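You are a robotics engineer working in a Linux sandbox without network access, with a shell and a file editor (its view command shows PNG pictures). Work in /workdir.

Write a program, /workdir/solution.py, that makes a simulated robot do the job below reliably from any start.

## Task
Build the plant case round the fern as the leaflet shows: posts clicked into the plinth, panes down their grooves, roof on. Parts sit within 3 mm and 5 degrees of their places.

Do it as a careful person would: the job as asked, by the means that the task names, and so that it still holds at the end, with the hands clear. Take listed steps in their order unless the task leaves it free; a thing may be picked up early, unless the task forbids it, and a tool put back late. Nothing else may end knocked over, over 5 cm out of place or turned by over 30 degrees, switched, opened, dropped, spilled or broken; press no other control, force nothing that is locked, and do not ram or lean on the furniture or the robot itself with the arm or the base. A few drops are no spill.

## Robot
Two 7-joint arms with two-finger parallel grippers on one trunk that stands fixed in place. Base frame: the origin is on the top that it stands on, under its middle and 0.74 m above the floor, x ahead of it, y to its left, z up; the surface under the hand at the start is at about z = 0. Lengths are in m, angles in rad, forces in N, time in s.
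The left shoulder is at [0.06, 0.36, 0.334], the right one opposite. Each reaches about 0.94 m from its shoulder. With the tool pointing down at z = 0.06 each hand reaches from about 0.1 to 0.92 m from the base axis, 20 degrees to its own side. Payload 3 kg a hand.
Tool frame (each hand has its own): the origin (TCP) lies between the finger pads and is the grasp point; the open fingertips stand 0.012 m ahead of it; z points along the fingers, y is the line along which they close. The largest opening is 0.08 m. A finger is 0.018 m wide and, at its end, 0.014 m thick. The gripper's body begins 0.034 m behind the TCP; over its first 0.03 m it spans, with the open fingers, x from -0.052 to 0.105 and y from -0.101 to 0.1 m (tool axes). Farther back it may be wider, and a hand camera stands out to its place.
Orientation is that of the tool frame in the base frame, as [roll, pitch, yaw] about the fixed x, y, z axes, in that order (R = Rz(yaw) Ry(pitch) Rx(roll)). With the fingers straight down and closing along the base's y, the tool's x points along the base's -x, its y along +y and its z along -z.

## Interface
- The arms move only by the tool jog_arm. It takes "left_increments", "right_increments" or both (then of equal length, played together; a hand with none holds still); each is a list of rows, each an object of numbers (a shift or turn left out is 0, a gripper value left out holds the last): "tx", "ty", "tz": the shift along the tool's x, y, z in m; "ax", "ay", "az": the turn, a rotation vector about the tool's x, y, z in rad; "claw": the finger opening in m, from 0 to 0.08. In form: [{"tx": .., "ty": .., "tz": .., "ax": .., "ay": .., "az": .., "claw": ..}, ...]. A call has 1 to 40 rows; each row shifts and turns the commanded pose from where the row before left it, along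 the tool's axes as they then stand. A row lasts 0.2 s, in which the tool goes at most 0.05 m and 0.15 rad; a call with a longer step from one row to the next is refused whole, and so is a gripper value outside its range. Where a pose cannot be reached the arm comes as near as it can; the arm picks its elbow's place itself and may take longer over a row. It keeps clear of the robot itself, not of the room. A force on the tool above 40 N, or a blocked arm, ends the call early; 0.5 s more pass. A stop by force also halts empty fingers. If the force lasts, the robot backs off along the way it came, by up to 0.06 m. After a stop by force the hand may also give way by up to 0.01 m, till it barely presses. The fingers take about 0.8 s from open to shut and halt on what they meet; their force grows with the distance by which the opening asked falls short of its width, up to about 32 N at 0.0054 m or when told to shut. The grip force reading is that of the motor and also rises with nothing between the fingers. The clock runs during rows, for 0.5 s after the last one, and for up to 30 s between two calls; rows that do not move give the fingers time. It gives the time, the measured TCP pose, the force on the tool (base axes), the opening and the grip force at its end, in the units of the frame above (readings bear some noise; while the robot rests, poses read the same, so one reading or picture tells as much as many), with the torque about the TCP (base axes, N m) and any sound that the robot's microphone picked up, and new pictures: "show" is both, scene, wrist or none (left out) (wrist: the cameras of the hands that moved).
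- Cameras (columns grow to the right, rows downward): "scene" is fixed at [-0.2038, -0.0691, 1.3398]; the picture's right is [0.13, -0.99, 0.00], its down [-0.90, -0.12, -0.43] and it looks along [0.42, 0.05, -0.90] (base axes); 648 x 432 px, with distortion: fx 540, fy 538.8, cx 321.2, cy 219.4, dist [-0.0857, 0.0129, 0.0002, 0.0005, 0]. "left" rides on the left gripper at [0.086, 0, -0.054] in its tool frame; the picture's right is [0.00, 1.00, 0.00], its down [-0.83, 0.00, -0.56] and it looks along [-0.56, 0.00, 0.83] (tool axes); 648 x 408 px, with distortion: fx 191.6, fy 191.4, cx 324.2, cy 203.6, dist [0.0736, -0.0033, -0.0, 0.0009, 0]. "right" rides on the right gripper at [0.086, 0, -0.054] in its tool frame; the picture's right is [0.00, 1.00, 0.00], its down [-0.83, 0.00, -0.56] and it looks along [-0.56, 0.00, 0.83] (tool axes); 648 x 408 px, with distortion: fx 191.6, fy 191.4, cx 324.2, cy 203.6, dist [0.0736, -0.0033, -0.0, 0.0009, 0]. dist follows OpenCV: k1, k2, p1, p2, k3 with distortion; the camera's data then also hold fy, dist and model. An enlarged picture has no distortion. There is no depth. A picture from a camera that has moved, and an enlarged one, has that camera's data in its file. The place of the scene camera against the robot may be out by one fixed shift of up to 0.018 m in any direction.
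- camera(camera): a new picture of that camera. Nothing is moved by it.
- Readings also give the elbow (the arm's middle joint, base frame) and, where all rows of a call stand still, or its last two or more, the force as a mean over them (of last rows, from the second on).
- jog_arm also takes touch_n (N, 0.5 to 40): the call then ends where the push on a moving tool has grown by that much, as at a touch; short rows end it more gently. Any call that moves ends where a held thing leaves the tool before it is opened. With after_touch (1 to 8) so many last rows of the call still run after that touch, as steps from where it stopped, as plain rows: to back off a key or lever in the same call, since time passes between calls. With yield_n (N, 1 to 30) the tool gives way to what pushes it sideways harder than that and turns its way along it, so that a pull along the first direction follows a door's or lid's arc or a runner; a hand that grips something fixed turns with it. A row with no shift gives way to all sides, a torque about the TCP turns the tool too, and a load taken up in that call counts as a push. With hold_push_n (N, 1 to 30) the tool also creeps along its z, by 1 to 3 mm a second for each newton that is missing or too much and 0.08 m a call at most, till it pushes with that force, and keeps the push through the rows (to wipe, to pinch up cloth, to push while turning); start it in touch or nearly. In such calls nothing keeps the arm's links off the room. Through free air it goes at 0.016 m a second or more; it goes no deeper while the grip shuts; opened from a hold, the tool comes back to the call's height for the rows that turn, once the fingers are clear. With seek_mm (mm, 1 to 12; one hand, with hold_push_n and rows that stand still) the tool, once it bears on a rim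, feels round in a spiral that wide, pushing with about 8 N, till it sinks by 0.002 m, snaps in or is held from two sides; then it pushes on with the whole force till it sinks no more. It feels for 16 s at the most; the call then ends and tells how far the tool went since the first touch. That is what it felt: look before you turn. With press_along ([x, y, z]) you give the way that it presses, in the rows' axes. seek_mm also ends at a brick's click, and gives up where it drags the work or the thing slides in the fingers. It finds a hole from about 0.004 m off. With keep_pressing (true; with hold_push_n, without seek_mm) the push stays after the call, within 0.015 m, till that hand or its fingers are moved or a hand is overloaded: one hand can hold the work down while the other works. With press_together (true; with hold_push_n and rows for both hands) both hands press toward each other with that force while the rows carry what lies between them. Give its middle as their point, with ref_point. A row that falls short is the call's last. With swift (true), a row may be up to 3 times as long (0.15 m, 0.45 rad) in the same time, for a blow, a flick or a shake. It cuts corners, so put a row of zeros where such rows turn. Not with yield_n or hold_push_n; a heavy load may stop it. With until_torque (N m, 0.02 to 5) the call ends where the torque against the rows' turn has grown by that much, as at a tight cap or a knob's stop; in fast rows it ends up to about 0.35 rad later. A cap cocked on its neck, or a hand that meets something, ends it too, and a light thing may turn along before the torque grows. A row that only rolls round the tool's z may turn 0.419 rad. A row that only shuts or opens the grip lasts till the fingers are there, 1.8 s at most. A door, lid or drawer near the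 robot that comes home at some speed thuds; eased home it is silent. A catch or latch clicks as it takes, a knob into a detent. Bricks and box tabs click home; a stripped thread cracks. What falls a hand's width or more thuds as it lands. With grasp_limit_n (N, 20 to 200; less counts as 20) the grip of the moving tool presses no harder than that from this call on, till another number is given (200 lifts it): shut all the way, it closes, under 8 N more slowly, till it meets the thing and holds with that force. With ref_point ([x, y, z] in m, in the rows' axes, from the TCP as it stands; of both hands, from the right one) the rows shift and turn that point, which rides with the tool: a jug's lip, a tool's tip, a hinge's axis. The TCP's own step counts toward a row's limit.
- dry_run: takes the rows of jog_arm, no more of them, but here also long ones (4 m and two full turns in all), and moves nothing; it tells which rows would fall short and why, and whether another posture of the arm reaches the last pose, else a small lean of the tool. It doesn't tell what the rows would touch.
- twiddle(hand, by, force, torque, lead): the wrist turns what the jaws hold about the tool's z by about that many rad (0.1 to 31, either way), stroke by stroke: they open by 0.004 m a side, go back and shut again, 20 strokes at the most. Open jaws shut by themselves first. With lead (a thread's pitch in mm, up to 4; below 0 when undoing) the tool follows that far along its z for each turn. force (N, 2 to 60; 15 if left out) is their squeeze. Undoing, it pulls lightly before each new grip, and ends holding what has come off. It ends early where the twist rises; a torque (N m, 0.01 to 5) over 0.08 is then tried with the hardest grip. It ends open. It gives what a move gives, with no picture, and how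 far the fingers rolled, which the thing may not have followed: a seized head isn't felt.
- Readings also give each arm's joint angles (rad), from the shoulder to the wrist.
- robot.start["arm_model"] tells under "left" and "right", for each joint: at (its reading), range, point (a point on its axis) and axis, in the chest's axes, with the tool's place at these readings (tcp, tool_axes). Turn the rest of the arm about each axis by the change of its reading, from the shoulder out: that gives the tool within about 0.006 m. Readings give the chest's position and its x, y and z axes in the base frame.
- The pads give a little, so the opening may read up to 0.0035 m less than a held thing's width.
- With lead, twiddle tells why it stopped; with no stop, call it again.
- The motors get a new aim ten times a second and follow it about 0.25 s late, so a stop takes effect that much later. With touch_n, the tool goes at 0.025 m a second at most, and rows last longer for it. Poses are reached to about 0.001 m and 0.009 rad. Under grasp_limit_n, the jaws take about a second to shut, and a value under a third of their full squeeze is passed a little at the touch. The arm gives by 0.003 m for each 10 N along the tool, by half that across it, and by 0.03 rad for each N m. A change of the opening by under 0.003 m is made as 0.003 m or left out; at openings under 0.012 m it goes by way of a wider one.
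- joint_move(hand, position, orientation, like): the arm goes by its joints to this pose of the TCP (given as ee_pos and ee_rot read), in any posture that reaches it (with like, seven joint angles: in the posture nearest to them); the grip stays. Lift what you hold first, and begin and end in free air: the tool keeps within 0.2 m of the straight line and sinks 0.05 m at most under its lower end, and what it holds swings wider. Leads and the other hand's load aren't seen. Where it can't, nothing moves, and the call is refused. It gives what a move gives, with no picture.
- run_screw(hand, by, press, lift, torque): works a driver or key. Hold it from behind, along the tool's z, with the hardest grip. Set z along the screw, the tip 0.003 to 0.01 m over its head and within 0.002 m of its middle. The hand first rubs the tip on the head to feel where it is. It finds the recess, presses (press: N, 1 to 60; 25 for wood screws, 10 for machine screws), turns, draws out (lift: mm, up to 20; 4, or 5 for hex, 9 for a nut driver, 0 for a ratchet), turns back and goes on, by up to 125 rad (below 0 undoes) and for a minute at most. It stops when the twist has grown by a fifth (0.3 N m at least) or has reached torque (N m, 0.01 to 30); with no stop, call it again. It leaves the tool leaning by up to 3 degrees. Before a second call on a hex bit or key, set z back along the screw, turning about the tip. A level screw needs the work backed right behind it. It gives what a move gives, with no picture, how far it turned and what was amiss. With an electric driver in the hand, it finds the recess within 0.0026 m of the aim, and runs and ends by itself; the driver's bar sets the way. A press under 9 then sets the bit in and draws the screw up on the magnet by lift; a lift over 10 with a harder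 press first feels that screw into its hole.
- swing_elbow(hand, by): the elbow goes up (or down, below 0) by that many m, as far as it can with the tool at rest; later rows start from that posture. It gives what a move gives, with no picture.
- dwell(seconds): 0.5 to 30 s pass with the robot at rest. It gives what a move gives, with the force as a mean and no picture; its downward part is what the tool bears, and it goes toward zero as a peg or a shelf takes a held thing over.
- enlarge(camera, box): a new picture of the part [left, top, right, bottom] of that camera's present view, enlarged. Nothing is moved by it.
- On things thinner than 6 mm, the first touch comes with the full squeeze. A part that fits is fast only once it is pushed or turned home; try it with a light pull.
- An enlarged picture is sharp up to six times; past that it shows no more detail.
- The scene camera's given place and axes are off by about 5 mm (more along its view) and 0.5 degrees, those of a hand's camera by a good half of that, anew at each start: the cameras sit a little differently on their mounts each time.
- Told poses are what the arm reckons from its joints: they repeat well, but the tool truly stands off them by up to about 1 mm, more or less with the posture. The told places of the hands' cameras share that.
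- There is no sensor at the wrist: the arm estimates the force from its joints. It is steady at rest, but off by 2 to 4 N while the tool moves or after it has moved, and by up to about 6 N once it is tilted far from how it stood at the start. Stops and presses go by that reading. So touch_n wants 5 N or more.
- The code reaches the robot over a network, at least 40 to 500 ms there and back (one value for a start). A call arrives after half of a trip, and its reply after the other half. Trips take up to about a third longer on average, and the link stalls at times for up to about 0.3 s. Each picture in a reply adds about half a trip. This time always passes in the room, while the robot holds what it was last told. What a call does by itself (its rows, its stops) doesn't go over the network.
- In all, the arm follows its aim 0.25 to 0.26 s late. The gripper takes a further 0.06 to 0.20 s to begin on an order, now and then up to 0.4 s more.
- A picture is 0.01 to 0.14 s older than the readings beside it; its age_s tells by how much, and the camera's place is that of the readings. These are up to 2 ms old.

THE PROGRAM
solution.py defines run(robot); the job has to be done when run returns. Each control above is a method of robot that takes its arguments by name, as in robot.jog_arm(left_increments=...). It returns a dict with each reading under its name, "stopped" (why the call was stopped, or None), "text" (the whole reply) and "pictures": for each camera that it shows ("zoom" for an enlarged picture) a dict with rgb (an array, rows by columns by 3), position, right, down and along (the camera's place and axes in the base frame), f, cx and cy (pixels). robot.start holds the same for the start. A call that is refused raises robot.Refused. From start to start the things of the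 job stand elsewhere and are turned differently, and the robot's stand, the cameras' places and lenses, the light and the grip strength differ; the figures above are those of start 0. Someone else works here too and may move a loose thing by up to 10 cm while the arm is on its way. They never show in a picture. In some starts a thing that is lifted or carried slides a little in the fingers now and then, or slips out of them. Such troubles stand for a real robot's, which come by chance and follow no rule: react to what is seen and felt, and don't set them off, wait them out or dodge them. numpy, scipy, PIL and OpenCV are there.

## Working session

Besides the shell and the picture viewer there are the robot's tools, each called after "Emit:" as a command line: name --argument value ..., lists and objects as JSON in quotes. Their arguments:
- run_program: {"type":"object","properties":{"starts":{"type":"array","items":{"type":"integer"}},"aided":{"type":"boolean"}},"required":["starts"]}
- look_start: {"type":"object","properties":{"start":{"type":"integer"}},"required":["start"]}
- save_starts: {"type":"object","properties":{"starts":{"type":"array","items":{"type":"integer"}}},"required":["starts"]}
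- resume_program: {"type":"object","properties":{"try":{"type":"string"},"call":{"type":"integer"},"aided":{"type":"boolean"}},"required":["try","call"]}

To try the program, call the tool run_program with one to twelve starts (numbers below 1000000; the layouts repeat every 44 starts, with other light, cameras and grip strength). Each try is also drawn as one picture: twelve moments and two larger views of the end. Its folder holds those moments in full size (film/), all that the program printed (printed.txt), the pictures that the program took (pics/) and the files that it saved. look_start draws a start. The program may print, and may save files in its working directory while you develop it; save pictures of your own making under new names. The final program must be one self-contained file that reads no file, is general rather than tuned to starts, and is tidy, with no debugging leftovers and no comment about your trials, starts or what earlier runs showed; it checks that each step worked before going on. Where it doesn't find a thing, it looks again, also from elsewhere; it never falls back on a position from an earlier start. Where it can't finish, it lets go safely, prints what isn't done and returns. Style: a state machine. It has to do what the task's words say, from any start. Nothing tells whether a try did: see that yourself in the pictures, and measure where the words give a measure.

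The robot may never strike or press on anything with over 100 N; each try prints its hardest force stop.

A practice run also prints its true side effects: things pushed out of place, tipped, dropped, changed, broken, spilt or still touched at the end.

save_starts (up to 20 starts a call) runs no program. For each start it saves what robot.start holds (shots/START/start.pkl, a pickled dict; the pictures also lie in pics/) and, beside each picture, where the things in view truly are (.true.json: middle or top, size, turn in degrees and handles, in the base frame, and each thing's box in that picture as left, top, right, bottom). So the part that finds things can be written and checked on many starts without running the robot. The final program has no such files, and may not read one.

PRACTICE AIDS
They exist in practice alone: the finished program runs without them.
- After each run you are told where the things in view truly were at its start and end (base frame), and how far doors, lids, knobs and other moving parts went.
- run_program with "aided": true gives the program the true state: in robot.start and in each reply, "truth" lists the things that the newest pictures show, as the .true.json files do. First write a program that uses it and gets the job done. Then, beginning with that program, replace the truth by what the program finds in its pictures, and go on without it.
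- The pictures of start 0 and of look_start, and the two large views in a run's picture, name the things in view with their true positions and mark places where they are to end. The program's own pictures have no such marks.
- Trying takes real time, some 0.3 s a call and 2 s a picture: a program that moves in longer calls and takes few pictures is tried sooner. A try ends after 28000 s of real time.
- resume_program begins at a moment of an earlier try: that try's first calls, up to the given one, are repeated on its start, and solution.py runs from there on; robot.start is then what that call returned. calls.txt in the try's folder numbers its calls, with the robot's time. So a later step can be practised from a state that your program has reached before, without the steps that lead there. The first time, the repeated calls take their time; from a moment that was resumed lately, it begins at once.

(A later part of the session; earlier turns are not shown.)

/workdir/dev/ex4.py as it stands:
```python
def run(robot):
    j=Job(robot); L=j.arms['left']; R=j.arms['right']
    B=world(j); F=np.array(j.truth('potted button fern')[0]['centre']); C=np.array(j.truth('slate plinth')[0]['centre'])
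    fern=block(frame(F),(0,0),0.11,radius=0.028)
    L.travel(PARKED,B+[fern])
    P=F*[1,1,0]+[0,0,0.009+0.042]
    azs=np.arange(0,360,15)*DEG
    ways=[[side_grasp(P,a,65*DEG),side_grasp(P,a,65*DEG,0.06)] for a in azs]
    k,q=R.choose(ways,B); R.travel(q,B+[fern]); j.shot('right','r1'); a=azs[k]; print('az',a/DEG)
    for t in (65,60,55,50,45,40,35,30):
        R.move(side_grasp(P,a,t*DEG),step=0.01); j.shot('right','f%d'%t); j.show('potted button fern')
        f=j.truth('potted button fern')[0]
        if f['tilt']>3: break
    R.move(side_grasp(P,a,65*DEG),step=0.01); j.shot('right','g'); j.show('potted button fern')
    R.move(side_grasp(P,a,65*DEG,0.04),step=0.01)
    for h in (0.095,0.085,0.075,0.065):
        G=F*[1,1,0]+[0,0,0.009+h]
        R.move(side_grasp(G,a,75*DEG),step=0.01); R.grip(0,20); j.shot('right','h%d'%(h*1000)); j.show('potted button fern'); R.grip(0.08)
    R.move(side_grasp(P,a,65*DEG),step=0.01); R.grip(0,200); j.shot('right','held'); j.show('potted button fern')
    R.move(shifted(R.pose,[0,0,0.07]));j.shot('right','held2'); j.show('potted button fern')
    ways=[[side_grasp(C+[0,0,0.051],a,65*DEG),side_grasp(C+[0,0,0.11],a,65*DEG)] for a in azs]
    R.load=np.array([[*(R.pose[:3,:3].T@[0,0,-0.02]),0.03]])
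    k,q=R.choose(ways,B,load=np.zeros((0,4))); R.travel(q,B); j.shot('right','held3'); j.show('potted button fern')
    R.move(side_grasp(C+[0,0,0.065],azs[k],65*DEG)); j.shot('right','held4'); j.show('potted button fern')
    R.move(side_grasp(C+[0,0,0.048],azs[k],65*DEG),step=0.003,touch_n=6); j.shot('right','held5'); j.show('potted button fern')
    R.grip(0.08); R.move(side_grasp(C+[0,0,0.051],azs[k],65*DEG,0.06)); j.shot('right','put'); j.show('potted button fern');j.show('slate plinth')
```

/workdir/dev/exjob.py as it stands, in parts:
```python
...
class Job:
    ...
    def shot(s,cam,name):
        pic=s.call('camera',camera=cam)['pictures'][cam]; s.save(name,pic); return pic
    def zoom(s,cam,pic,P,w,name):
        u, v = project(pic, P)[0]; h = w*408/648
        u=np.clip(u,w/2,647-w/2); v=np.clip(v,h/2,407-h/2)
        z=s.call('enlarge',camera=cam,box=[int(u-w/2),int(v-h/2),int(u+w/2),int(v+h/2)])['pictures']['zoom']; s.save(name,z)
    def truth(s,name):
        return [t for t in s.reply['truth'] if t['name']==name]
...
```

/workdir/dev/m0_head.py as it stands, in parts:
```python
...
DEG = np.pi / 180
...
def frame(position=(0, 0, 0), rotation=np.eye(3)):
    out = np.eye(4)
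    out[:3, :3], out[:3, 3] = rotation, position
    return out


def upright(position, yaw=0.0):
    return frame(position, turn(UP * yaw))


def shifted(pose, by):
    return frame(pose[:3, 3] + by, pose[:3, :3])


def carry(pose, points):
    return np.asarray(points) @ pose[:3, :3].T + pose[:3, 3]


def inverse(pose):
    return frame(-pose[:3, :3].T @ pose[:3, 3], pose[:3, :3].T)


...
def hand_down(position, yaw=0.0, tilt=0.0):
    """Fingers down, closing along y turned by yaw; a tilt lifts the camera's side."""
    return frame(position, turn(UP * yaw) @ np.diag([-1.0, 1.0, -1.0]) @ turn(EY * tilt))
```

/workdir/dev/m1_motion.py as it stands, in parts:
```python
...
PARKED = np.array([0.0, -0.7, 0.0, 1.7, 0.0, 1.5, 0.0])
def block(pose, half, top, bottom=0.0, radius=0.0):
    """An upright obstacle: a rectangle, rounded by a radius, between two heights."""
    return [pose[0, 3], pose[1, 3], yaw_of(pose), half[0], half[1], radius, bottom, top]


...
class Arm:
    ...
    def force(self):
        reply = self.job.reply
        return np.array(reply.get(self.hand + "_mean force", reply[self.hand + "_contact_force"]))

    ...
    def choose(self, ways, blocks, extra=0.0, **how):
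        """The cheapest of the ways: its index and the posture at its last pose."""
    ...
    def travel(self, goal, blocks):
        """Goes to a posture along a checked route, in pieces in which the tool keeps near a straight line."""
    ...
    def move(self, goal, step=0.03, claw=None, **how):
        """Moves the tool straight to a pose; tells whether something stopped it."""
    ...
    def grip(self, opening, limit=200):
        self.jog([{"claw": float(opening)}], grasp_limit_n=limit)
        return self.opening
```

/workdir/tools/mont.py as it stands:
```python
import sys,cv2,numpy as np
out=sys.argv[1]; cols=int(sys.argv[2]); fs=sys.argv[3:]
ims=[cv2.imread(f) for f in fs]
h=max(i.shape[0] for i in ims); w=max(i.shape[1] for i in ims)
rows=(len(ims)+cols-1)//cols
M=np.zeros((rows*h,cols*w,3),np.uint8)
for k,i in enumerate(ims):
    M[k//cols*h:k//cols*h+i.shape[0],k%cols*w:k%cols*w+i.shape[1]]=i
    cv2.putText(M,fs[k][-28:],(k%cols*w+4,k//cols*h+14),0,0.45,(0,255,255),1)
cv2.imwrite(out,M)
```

```bash
cd /workdir; cd $(ls -d runs/* | tail -1); pwd; cut -c1-200 printed.txt | sed 's/potted button fern//';  python3 ../../tools/mont.py ../../view/m1.png 3 r1.png f65.png held4.png
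```

```text
/workdir/runs/010_start37
1 joint_move left t 2.7 [0.3932, 0.3593, 0.7919] [-3.138, 0.637, 3.14] F [-0.5, 0.7, 1.3] o 0.0801   [ 0.002  0.004  0.    -0.002  0.003  0.004 -0.002]
2 joint_move right t 4.3 [0.3738, -0.1368, 0.1316] [-2.925, -0.562, -2.587] F [-0.2, 0.9, -0.9] o 0.0801   [-0.0048 -0.0003  0.0055  0.0006  0.0027 -0.001  -0.0027]
3 joint_move right t 5.5 [0.2568, -0.169, 0.0761] [-3.138, -1.136, -1.827] F [-2.0, 0.3, 0.6] o 0.0801   [ 0.0243 -0.0016 -0.0169 -0.0008  0.0025 -0.001  -0.0054]
az 255.0
5 jog_arm right t 7.6 [0.2429, -0.222, 0.0515] [3.138, -1.131, -1.836] F [-1.2, 0.2, 2.0] o 0.0801   
   TRUTH  [([0.243, -0.222, 0.06], 120.0, 0, [0.009, 0.11])]
7 jog_arm right t 8.4 [0.2423, -0.222, 0.0507] [3.138, -1.047, -1.834] F [-1.9, 2.1, 0.8] o 0.0801   
   TRUTH  [([0.243, -0.224, 0.06], 121.0, 2, [0.009, 0.112])]
9 jog_arm right t 9.3 [0.2431, -0.2223, 0.0514] [3.139, -0.963, -1.825] F [-1.7, 2.4, 1.3] o 0.0801   
   TRUTH  [([0.242, -0.225, 0.061], 122.0, 4, [0.008, 0.114])]
11 jog_arm right t 10.4 [0.2431, -0.2225, 0.0507] [-3.138, -1.133, -1.84] F [-0.5, 1.2, 2.2] o 0.0801   
   TRUTH  [([0.242, -0.222, 0.06], 122.0, 0, [0.009, 0.11])]
13 jog_arm right t 12.0 [0.2527, -0.186, 0.0677] [-3.138, -1.131, -1.838] F [-2.0, 0.4, 1.1] o 0.0801   
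14 jog_arm right t 13.8 [0.2431, -0.2218, 0.1048] [-3.131, -1.311, -1.841] F [-0.8, 1.6, 0.5] o 0.0801   
15 jog_arm right t 16.0 [0.2426, -0.2219, 0.1053] [-3.128, -1.316, -1.845] F [-1.2, 1.3, 6.0] o 0.0391   
   TRUTH  [([0.242, -0.222, 0.06], 121.0, 0, [0.009, 0.11])]
17 jog_arm right t 18.2 [0.2424, -0.2222, 0.1052] [-3.128, -1.318, -1.845] F [-1.0, 1.3, 1.2] o 0.0799   
18 jog_arm right t 19.1 [0.2433, -0.2218, 0.0926] [3.129, -1.307, -1.819] F [-0.4, 0.5, 1.2] o 0.0799   
19 jog_arm right t 21.1 [0.2432, -0.2218, 0.0924] [3.131, -1.307, -1.822] F [-0.4, 0.5, 1.6] o 0.0488   
   TRUTH  [([0.243, -0.222, 0.06], 121.0, 0, [0.009, 0.11])]
21 jog_arm right t 22.4 [0.2432, -0.2218, 0.0924] [3.131, -1.307, -1.82] F [-0.3, 0.4, 1.3] o 0.0797   
22 jog_arm right t 23.2 [0.243, -0.2218, 0.0841] [3.133, -1.307, -1.822] F [-1.2, 0.7, 2.8] o 0.0797   
23 jog_arm right t 25.2 [0.2428, -0.222, 0.0845] [3.134, -1.307, -1.824] F [-0.7, 1.0, 3.0] o 0.049   
   TRUTH  [([0.243, -0.222, 0.06], 121.0, 0, [0.009, 0.11])]
25 jog_arm right t 26.5 [0.2428, -0.222, 0.0844] [3.134, -1.307, -1.824] F [-0.7, 1.1, 2.9] o 0.0799   
26 jog_arm right t 27.4 [0.2438, -0.2219, 0.0746] [3.134, -1.307, -1.824] F [1.2, 0.7, 1.3] o 0.0799   
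27 jog_arm right t 29.4 [0.2436, -0.2218, 0.0745] [3.138, -1.307, -1.827] F [0.5, 1.0, 0.8] o 0.0486   
   TRUTH  [([0.243, -0.222, 0.06], 121.0, 0, [0.009, 0.11])]
29 jog_arm right t 30.7 [0.2436, -0.2218, 0.0744] [3.138, -1.307, -1.827] F [0.6, 1.0, 0.8] o 0.0797   
30 jog_arm right t 31.8 [0.2422, -0.2217, 0.0511] [-3.131, -1.134, -1.843] F [-1.5, 1.3, 1.8] o 0.0797   
31 jog_arm right t 33.5 [0.2423, -0.2219, 0.051] [-3.135, -1.134, -1.842] F [-1.3, 1.5, 2.2] o 0.0542   
   TRUTH  [([0.242, -0.222, 0.06], 121.0, 0, [0.009, 0.11])]
33 jog_arm right t 34.8 [0.2426, -0.2227, 0.1203] [-3.133, -1.134, -1.843] F [-1.5, 0.5, 0.2] o 0.0542   
   TRUTH  [([0.242, -0.222, 0.129], 121.0, 0, [0.078, 0.179])]
35 joint_move right t 37.9 [0.3972, 0.0182, 0.1255] [-3.133, -1.134, -2.1] F [-0.9, 1.4, -0.3] o 0.0542   [ 0.0123 -0.004  -0.0136 -0.0005  0.0049 -0.0012 -0.0042]
   TRUTH  [([0.397, 0.018, 0.134], 106.0, 0, [0.083, 0.185])]
37 jog_arm right t 39.0 [0.397, 0.0182, 0.0796] [3.135, -1.136, -2.091] F [-2.2, 0.4, 0.6] o 0.0542   
   TRUTH  [([0.397, 0.018, 0.088], 106.0, 0, [0.037, 0.139])]
39 jog_arm right t 41.1 [0.3967, 0.0175, 0.0639] [3.137, -1.138, -2.093] F [-0.1, 1.4, 2.3] o 0.0542 stopped in row 6 (right hand): the force on the tool changed by as much as was asked; the commanded
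   TRUTH  [([0.397, 0.018, 0.073], 106.0, 0, [0.022, 0.123])]
41 jog_arm right t 42.4 [0.3967, 0.0175, 0.0638] [3.137, -1.138, -2.093] F [0.1, 1.6, 1.8] o 0.0801   
42 jog_arm right t 43.6 [0.4237, 0.0651, 0.0921] [-3.138, -1.128, -2.094] F [-1.6, 0.6, 3.5] o 0.0801   
   TRUTH  [([0.396, 0.018, 0.073], 106.0, 0, [0.022, 0.123])]
   TRUTH slate plinth [([0.397, 0.018, 0.015], 12.0, 0, [0.0, 0.03])]
```

```bash
cd /workdir
cat > dev/ex5.py <<'E'
def run(robot):
    j=Job(robot); L=j.arms['left']; R=j.arms['right']
    j.reply=robot.dwell(seconds=0.5)
    PL=upright([0.397,0.018,0],12*DEG)
    P=[upright([0.2630,0.402,0],-91*DEG),upright([0.2617,0.332,0],-91*DEG),upright([0.2603,0.262,0],-91*DEG),upright([0.259,0.192,0],-91*DEG)]
    panes=[upright([x,-0.325,0],-90*DEG) for x in (0.488,0.433,0.378,0.323)]
    roof=upright([0.452,0.303,0],175*DEG)
    fixed=[block(frame([0.641+dx,0,0]),(0.097-dx,0.21),h) for dx,h in ((0,0.07),(0.017,0.135),(0.034,0.2),(0.05,0.27))]+[block(PL,(.097,.077),.022),block(PL,(0,0),.123,radius=.028)]
    ob={('post',i):block(p,(.009,.009),.162) for i,p in enumerate(P)}
    ob.update({('pane',i):block(p,(.075 if i<2 else .055,.004),.14) for i,p in enumerate(panes)})
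    ob['roof']=block(roof,(.094,.074),.06)
    B=lambda: fixed+list(ob.values())
    R.travel(PARKED,B())
    def near(name,p):
        t=[t for t in j.truth(name) if np.hypot(*(np.array(t['centre'])-p[:3,3])[:2])<0.03]
        print('   TRUTH',name,[(t['centre'],t['yaw'],t['tilt'],t['foot_top_z']) for t in t],'aim',p[:2,3])
    def pick(A,key,obj,h,Gs,opening,lift,load,name):
        del_=ob.pop(key)
        ways=[[obj@G,shifted(obj@G,[0,0,0.07])] for G in Gs]
        k,q=A.choose(ways,B(),opening=opening); A.travel(q,B()+[del_]); A.grip(opening); G=Gs[k]
        pic=j.shot(A.hand,name+'_a'); j.zoom(A.hand,pic,carry(obj,[0,0,h]),250,name+'_az')
        A.move(obj@G,step=0.02); pic=j.shot(A.hand,name+'_b'); A.grip(0)
        A.move(shifted(obj@G,[0,0,0.06]),step=0.015)
        A.load=np.array([[*carry(inverse(G),b[:3]),b[3]] for b in load])
        return G
    def bring(A,goals,lift):
        ways=[[g,shifted(g,[0,0,lift])] for g in goals]
        k,q=A.choose(ways,B(),load=np.zeros((0,4))); A.travel(q,B()); return goals[k]
    for i,(sx,sy) in enumerate([(1,-1),(-1,-1),(1,1),(-1,1)]):
        Gs=[hand_down([0,0,0.147],90*DEG,t*DEG) for t in (30,45)]
        G=pick(L,('post',3-i),P[3-i],0.16,Gs,0.04,0.06,[(0,0,z,0.013) for z in np.arange(0.025,0.14,0.02)],'post%d'%i)
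        S=PL@frame([0.08*sx,0.06*sy,0])
        g=bring(L,[S@upright([0,0,-0.004],k*90*DEG)@G for k in range(4)],0.06)
        L.move(shifted(g,[0,0,0.022])); pic=j.shot('left','post%d_c'%i); near('corner post',S); j.zoom('left',pic,carry(S,[0,0,0.03]),108,'post%d_cz'%i)
        L.move(shifted(g,[0,0,-0.004]),step=0.003,touch_n=6); j.shot('left','post%d_d'%i); near('corner post',S)
        for n in range(5):
            L.move(shifted(L.pose,[0,0,-0.002]),step=0.001,touch_n=25)
            if n in (1,4): j.shot('left','post%d_e'%i); near('corner post',S)
            if L.force[2]>24: break
        L.move(shifted(g,[0,0,0.0])); L.move(shifted(g,[0,0,0.003]),step=0.001); j.shot('left','post%d_f'%i); near('corner post',S)
        L.move(shifted(g,[0,0,0.0]))
        L.grip(0.04); L.load=np.zeros((0,4)); L.move(shifted(g,[0,0,0.07])); j.shot('left','post%d_g'%i); near('corner post',S)
        ob['post',3-i]=block(S,(.009,.009),.158)
E
cat dev/m0_head.py dev/m1_motion.py dev/exjob.py dev/ex5.py > solution.py
```

```text
(no output)
```

Emit:
resume_program --try "010_start37" --call 43 --aided true

```text
start 37: the program ran to its end; ended at 160 s after 117 calls; force stops 0; side effects: none; picture: runs/011_start37/film.png
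truly, at the start (base frame, m): slate plinth middle [0.397, 0.018, 0.015], turned 12.0 degrees; potted button fern middle [0.243, -0.222, 0.06], turned 120.0 degrees; long pane middle [0.489, -0.325, 0.075], turned -90.0 degrees; short pane middle [0.324, -0.325, 0.075], turned -90.0 degrees; short pane middle [0.379, -0.325, 0.075], turned -90.0 degrees; long pane middle [0.434, -0.325, 0.075], turned -90.0 degrees; hipped roof middle [0.452, 0.303, 0.047], turned 175.0 degrees; corner post middle [0.263, 0.402, 0.087], turned -91.0 degrees; corner post middle [0.262, 0.332, 0.087], turned -91.0 degrees; corner post middle [0.26, 0.262, 0.087], turned -91.0 degrees; corner post middle [0.259, 0.192, 0.087], turned -91.0 degrees; case leaflet middle [0.641, -0.006, 0.133], turned -90.0 degrees; potted snake plant middle [0.652, 0.535, 0.289], turned 90.0 degrees; right case parts board middle [0.37, -0.325, 0.019], turned -90.0 degrees; left case parts board middle [0.366, 0.295, 0.014], turned -91.0 degrees; yellow cloth middle [0.447, 0.598, 0.025], its own corners [[0.515, 0.663, 0.001], [0.461, 0.578, 0.001], [0.366, 0.466, 0.001], [0.409, 0.691, 0.004]], 25% lying open
truly, at the end (base frame, m): slate plinth middle [0.397, 0.018, 0.015], turned 12.0 degrees; potted button fern middle [0.396, 0.018, 0.073], turned 106.0 degrees; long pane middle [0.489, -0.325, 0.075], turned -90.0 degrees; short pane middle [0.324, -0.325, 0.075], turned -90.0 degrees; short pane middle [0.379, -0.325, 0.075], turned -90.0 degrees; long pane middle [0.434, -0.325, 0.075], turned -90.0 degrees; hipped roof middle [0.452, 0.303, 0.047], turned 175.0 degrees; corner post middle [0.306, 0.06, 0.082], turned -78.0 degrees; corner post middle [0.331, -0.057, 0.082], turned -78.0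 degrees; corner post middle [0.488, -0.024, 0.082], turned 102.0 degrees; left case parts board middle [0.366, 0.295, 0.014], turned -91.0 degrees; case leaflet middle [0.641, -0.006, 0.133], turned -90.0 degrees; right case parts board middle [0.37, -0.325, 0.019], turned -90.0 degrees
truly, parts that move: brown carton right top flap turns from 90 (shut) to 0 (open) degrees: -0 at the start, -0 to -0 on the way, -0 at the end
9, 3.1] o 0.0399   
96 jog_arm left t 142.0 [0.2628, 0.4018, 0.1474] [3.133, -0.786, 3.129] F [0.2, -2.0, 3.3] o 0.018   
97 jog_arm left t 143.4 [0.2631, 0.4022, 0.2068] [-3.138, -0.785, 3.121] F [0.4, 0.2, 1.8] o 0.018   
98 joint_move left t 144.9 [0.3364, 0.2038, 0.2628] [3.121, -0.621, -2.887] F [0.8, 0.1, 1.2] o 0.018   [ 0.0211 -0.001  -0.0235  0.0001 -0.0009 -0.0005  0.0027]
99 joint_move left t 146.2 [0.3064, 0.0604, 0.2032] [-3.138, -0.784, -2.935] F [-0.1, 0.4, 1.7] o 0.018   [-0.0287 -0.0018  0.0276  0.0018 -0.001  -0.0007 -0.0035]
100 jog_arm left t 147.1 [0.3056, 0.06, 0.1646] [-3.138, -0.784, -2.935] F [-0.7, -1.5, 1.6] o 0.018   
   TRUTH corner post [([0.306, 0.06, 0.104], -78.0, 0, [0.029, 0.179])] aim [0.3063 0.0601]
103 jog_arm left t 149.8 [0.3063, 0.0601, 0.1436] [-3.141, -0.786, -2.934] F [0.4, 0.0, 3.9] o 0.018 stopped in row 9 (left hand): the force on the tool changed by as much as was asked; the commanded pose now lies on the row's line, as far along as the tool got {'stopped in row 9 (left hand)': "the force on the tool changed by as much as was asked; the commanded pose now lies on the row's line, as far along as the tool got"} 
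   TRUTH corner post [([0.307, 0.06, 0.083], -78.0, 0, [0.008, 0.158])] aim [0.3063 0.0601]
105 jog_arm left t 151.0 [0.3068, 0.0599, 0.1435] [3.14, -0.787, -2.932] F [-0.2, 0.3, 9.9] o 0.018   
106 jog_arm left t 152.2 [0.3073, 0.0602, 0.1435] [3.14, -0.791, -2.932] F [-0.6, -1.1, 16.1] o 0.018   
   TRUTH corner post [([0.307, 0.06, 0.083], -78.0, 0, [0.008, 0.158])] aim [0.3063 0.0601]
108 jog_arm left t 153.5 [0.3057, 0.0603, 0.1426] [3.141, -0.787, -2.934] F [-5.9, -0.1, 19.0] o 0.018  {'heard': 'snap'} 
109 jog_arm left t 154.7 [0.3057, 0.0602, 0.1425] [3.14, -0.785, -2.934] F [-7.4, 0.8, 29.9] o 0.018   
110 jog_arm left t 155.4 [0.3058, 0.0603, 0.1425] [3.14, -0.785, -2.934] F [-9.1, 0.9, 28.8] o 0.018   
111 jog_arm left t 156.8 [0.3058, 0.0602, 0.1425] [3.14, -0.785, -2.932] F [-8.3, 2.0, 16.5] o 0.018   
   TRUTH corner post [([0.306, 0.06, 0.082], -78.0, 0, [0.007, 0.157])] aim [0.3063 0.0601]
113 jog_arm left t 157.7 [0.3058, 0.0602, 0.1425] [3.142, -0.785, -2.932] F [-8.2, 2.0, 16.8] o 0.018   
114 jog_arm left t 159.2 [0.3057, 0.0603, 0.1424] [3.142, -0.785, -2.934] F [0.1, -2.2, 2.6] o 0.0399   
115 jog_arm left t 160.4 [0.3091, 0.0594, 0.21] [3.141, -0.789, -2.924] F [0.5, -1.1, 1.4] o 0.0399   
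   TRUTH corner post [([0.306, 0.06, 0.082], -78.0, 0, [0.007, 0.157])] aim [0.3063 0.0601]
```

```bash
cd /workdir; cd $(ls -d runs/* | tail -1); pwd; sed -e 's/corner post//' -e 's/stopped in row \([0-9]*\)[^{]*{[^}]*got"/STOP\1 /' printed.txt | cut -c1-200 | head -60
```

```text
/workdir/runs/011_start37
1 joint_move right t 47.9 [0.474, -0.1548, 0.6758] [-3.079, 0.098, -2.632] F [-3.3, 0.6, -0.5] o 0.0801   [ 0.0306 -0.0014 -0.0255  0.0015 -0.003  -0.0004  0.0011]
2 joint_move right t 50.3 [0.3929, -0.3598, 0.7927] [3.138, 0.644, -3.14] F [-2.7, 0.9, -2.0] o 0.0801   [-0.002  0.     0.     0.     0.003 -0.003 -0.002]
3 joint_move left t 51.9 [0.4421, 0.2301, 0.4692] [-3.026, -0.072, 3.061] F [-1.0, -0.8, 0.8] o 0.0801   [-0.0139  0.0013  0.0111 -0.001   0.0045 -0.0022 -0.0033]
4 joint_move left t 54.2 [0.2599, 0.1917, 0.2176] [-3.141, -0.784, 3.124] F [-0.2, -0.3, 1.0] o 0.0801   [-0.0209 -0.0003  0.0193 -0.002   0.002   0.0026 -0.0026]
5 jog_arm left t 55.4 [0.2599, 0.1917, 0.2176] [-3.141, -0.784, 3.124] F [-0.1, -0.2, 1.1] o 0.0399   
8 jog_arm left t 56.9 [0.2583, 0.192, 0.1463] [-3.141, -0.785, 3.124] F [-1.0, -0.8, 2.6] o 0.0399   
10 jog_arm left t 58.4 [0.2583, 0.1919, 0.1465] [3.142, -0.784, 3.124] F [-0.9, -0.9, 2.7] o 0.018   
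11 jog_arm left t 60.0 [0.259, 0.1924, 0.2074] [3.142, -0.784, 3.124] F [0.1, -0.4, 1.9] o 0.018   
12 joint_move left t 63.1 [0.488, -0.0241, 0.2036] [-3.141, -0.787, 0.213] F [-1.2, 0.2, 1.7] o 0.018   [-0.0375  0.0029  0.0394 -0.0002 -0.0056  0.0094  0.003 ]
13 jog_arm left t 64.0 [0.4878, -0.0245, 0.1646] [3.14, -0.787, 0.206] F [-1.2, 0.9, 1.5] o 0.018   
   TRUTH  [([0.487, -0.025, 0.105], 102.0, 0, [0.03, 0.18])] aim [ 0.4877 -0.0241]
16 jog_arm left t 66.8 [0.488, -0.0238, 0.1429] [3.14, -0.787, 0.204] F [-1.8, 0.3, 1.5] o 0.018 STOP9 } 
   TRUTH  [([0.487, -0.024, 0.083], 102.0, 0, [0.008, 0.158])] aim [ 0.4877 -0.0241]
18 jog_arm left t 68.1 [0.4879, -0.0237, 0.1428] [3.14, -0.787, 0.206] F [-2.1, 1.3, 5.2] o 0.018   
19 jog_arm left t 69.3 [0.4883, -0.0236, 0.1427] [3.138, -0.783, 0.216] F [-2.0, 1.5, 11.3] o 0.018   
   TRUTH  [([0.487, -0.024, 0.083], 102.0, 0, [0.008, 0.158])] aim [ 0.4877 -0.0241]
21 jog_arm left t 70.5 [0.4881, -0.0241, 0.1427] [3.14, -0.785, 0.215] F [-1.4, 1.1, 14.4] o 0.018   
22 jog_arm left t 71.7 [0.4885, -0.0243, 0.1426] [3.141, -0.784, 0.213] F [-2.8, 2.5, 19.3] o 0.018   
23 jog_arm left t 72.9 [0.4884, -0.0242, 0.1416] [3.141, -0.784, 0.213] F [-3.9, 4.6, 21.7] o 0.018  {'heard': 'snap'} 
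   TRUTH  [([0.488, -0.024, 0.082], 102.0, 0, [0.007, 0.157])] aim [ 0.4877 -0.0241]
25 jog_arm left t 73.8 [0.4883, -0.0241, 0.1416] [3.14, -0.786, 0.213] F [-1.4, 2.2, 18.7] o 0.018   
26 jog_arm left t 75.4 [0.4882, -0.024, 0.1416] [3.136, -0.787, 0.215] F [2.8, -1.1, 8.4] o 0.018   
   TRUTH  [([0.487, -0.024, 0.082], 102.0, 0, [0.007, 0.157])] aim [ 0.4877 -0.0241]
28 jog_arm left t 76.3 [0.4882, -0.024, 0.1416] [3.138, -0.785, 0.213] F [2.9, -2.0, 3.1] o 0.018   
29 jog_arm left t 77.7 [0.4882, -0.0239, 0.1414] [3.138, -0.784, 0.213] F [-2.0, 0.7, 0.0] o 0.0399   
30 jog_arm left t 78.8 [0.486, -0.0243, 0.2108] [-3.131, -0.783, 0.194] F [-2.0, 0.5, 0.6] o 0.0399   
   TRUTH  [([0.488, -0.024, 0.082], 102.0, 0, [0.007, 0.157])] aim [ 0.4877 -0.0241]
32 joint_move left t 82.0 [0.2604, 0.2618, 0.2175] [-3.138, -0.782, 3.12] F [0.8, -0.2, 3.3] o 0.0399   [ 0.0213 -0.002  -0.0227  0.0009 -0.0044 -0.0015  0.0023]
33 jog_arm left t 82.8 [0.2605, 0.2618, 0.2174] [-3.138, -0.782, 3.119] F [0.7, -0.2, 3.3] o 0.0399   
36 jog_arm left t 84.5 [0.2607, 0.2626, 0.1467] [3.132, -0.789, 3.136] F [-0.5, -0.5, 2.5] o 0.0399   
38 jog_arm left t 85.9 [0.2607, 0.2626, 0.1467] [3.136, -0.787, 3.131] F [-0.5, -0.2, 3.0] o 0.018   
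39 jog_arm left t 87.5 [0.26, 0.2617, 0.2076] [3.136, -0.787, 3.131] F [-2.6, -1.3, 1.0] o 0.018   
40 joint_move left t 89.8 [0.3028, 0.0971, 0.2061] [2.885, -0.785, -2.758] F [0.3, -1.5, 2.7] o 0.018   [ 0.0266 -0.0044 -0.0292  0.0045  0.0044  0.0003 -0.0057]
41 joint_move left t 91.0 [0.331, -0.0568, 0.203] [3.14, -0.784, -2.93] F [-1.4, -0.3, 2.8] o 0.018   [-0.0124 -0.0034  0.0123  0.0032 -0.003  -0.0024  0.0032]
42 jog_arm left t 92.0 [0.3311, -0.0577, 0.1654] [3.14, -0.785, -2.931] F [-0.2, -2.0, 1.6] o 0.018   
   TRUTH  [([0.331, -0.058, 0.106], -78.0, 0, [0.031, 0.181])] aim [ 0.3312 -0.0573]
45 jog_arm left t 94.7 [0.331, -0.0572, 0.1431] [3.14, -0.785, -2.931] F [0.2, -1.5, 2.3] o 0.018 STOP9 } 
   TRUTH  [([0.331, -0.057, 0.083], -78.0, 0, [0.008, 0.158])] aim [ 0.3312 -0.0573]
47 jog_arm left t 95.9 [0.3314, -0.0575, 0.1431] [3.136, -0.787, -2.929] F [-0.5, -0.6, 7.8] o 0.018   
48 jog_arm left t 97.1 [0.3321, -0.0576, 0.1431] [3.135, -0.789, -2.927] F [-0.6, -0.9, 13.3] o 0.018   
   TRUTH  [([0.331, -0.058, 0.083], -78.0, 0, [0.008, 0.158])] aim [ 0.3312 -0.0573]
50 jog_arm left t 98.5 [0.3322, -0.0576, 0.143] [3.136, -0.786, -2.927] F [-1.1, -0.7, 18.8] o 0.018   
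51 jog_arm left t 99.7 [0.3318, -0.0572, 0.142] [3.14, -0.786, -2.93] F [-2.5, 1.1, 21.2] o 0.018  {'heard': 'snap'} 
52 jog_arm left t 100.8 [0.3319, -0.0572, 0.142] [3.138, -0.784, -2.929] F [-4.8, 4.6, 29.2] o 0.018   
   TRUTH  [([0.331, -0.057, 0.082], -78.0, 0, [0.007, 0.157])] aim [ 0.3312 -0.0573]
54 jog_arm left t 101.8 [0.3319, -0.0572, 0.142] [-3.14, -0.785, -2.932] F [-1.8, 3.4, 25.5] o 0.018   
55 jog_arm left t 103.4 [0.3317, -0.0572, 0.142] [-3.14, -0.784, -2.934] F [0.0, 1.3, 13.7] o 0.018   
   TRUTH  [([0.331, -0.057, 0.082], -78.0, 0, [0.007, 0.157])] aim [ 0.3312 -0.0573]
57 jog_arm left t 104.3 [0.3314, -0.0569, 0.142] [-3.14, -0.784, -2.934] F [1.4, 0.4, 10.8] o 0.018   
58 jog_arm left t 105.7 [0.3313, -0.0568, 0.1419] [-3.14, -0.785, -2.934] F [0.3, -2.0, 2.2] o 0.0399   
59 jog_arm left t 106.8 [0.3288, -0.0576, 0.2098] [-3.14, -0.783, -2.934] F [0.1, 0.0, 1.8] o 0.0399   
   TRUTH  [([0.331, -0.057, 0.082], -78.0, 0, [0.007, 0.157])] aim [ 0.3312 -0.0573]
61 joint_move left t 109.6 [0.2626, 0.3315, 0.2167] [-3.138, -0.787, 3.122] F [-0.7, -0.5, 2.5] o 0.0399   [ 0.0172  0.0056 -0.0184 -0.0037 -0.0013  0.0001  0.0033]
62 jog_arm left t 110.4 [0.2626, 0.3315, 0.2167] [-3.138, -0.787, 3.122] F [-0.5, -0.5, 2.4] o 0.0399   
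65 jog_arm left t 112.1 [0.262, 0.332, 0.1469] [-3.14, -0.784, 3.124] F [-0.1, -0.1, 3.6] o 0.0399   
67 jog_arm left t 113.3 [0.262, 0.3321, 0.1469] [-3.141, -0.784, 3.124] F [-0.2, 0.1, 3.7] o 0.018   
68 jog_arm left t 114.9 [0.261, 0.332, 0.2073] [-3.14, -0.784, 3.124] F [-0.5, -0.5, 2.0] o 0.018   
69 joint_move left t 117.8 [0.4265, 0.1363, 0.2614] [-2.77, -0.575, -2.416] F [-1.3, -0.9, 1.1] o 0.018   [-0.0389  0.0015  0.0359 -0.0034  0.0031  0.0094  0.0011]
70 joint_move left t 119.4 [0.4626, 0.0936, 0.2029] [-3.138, -0.789, -1.363] F [-1.5, -0.8, 0.9] o 0.018   [ 0.0018 -0.0011 -0.0021  0.0019  0.0068  0.0007 -0.0074]
71 jog_arm left t 120.4 [0.4631, 0.093, 0.165] [3.131, -0.78, -1.354] F [-1.0, -1.3, 1.4] o 0.018   
```

```bash
cd /workdir
tail -3 runs/011_start37/calls.txt; wc -l runs/011_start37/calls.txt; cat dev/ex5.py | head -5; cd runs/011_start37; python3 ../../tools/mont.py ../../view/m1.png 3 post0_a.png post0_az.png post0_b.png post2_c.png post2_cz.png post3_g.png
```

```text
158 159.2 s jog_arm
159 160.4 s jog_arm
160 160.4 s camera
160 runs/011_start37/calls.txt
def run(robot):
    j=Job(robot); L=j.arms['left']; R=j.arms['right']
    j.reply=robot.dwell(seconds=0.5)
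    PL=upright([0.397,0.018,0],12*DEG)
    P=[upright([0.2630,0.402,0],-91*DEG),upright([0.2617,0.332,0],-91*DEG),upright([0.2603,0.262,0],-91*DEG),upright([0.259,0.192,0],-91*DEG)]
```

View /workdir/view/m1.png

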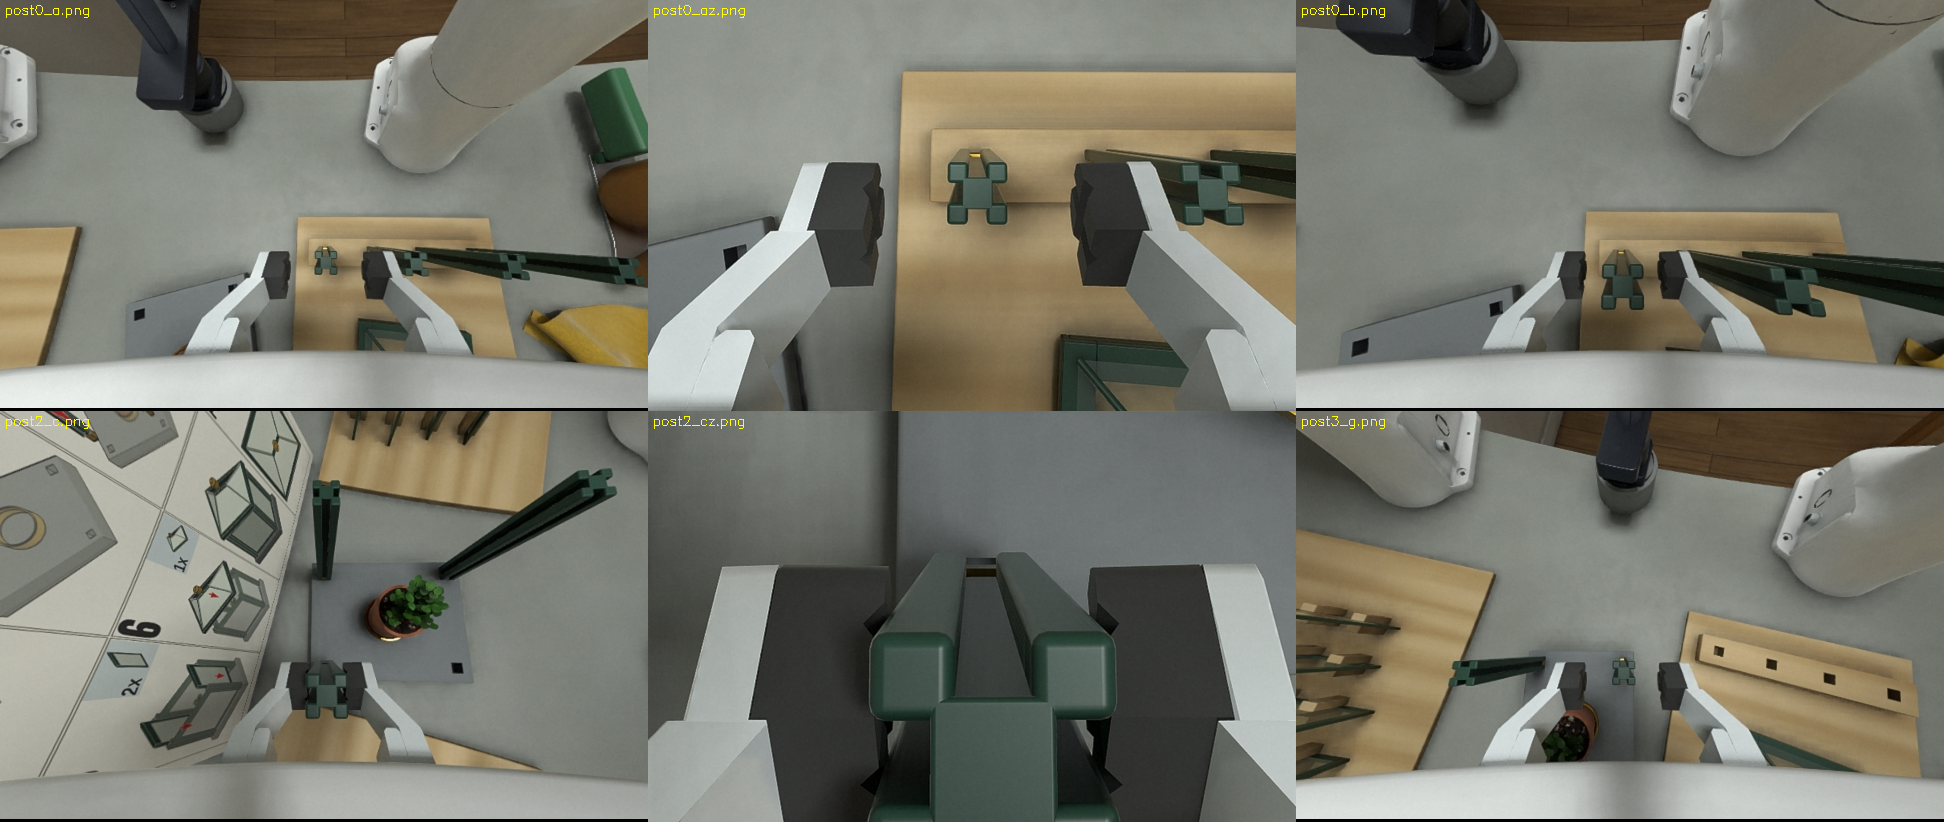

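```bash
cd /workdir; ls; wc -l dev/*.py; ls runs
```

```text
dev
pics
runs
shots
solution.py
start0
tools
view
   69 dev/base.py
   35 dev/ex1.py
   27 dev/ex2.py
   57 dev/ex3.py
   26 dev/ex4.py
   43 dev/ex5.py
   42 dev/exjob.py
   23 dev/fake.py
   27 dev/kin0.py
   77 dev/m0_head.py
  277 dev/m1_motion.py
  703 total
002_start1
005_start0
006_start0
007_start0
008_start0
009_start0
010_start37
011_start37
```

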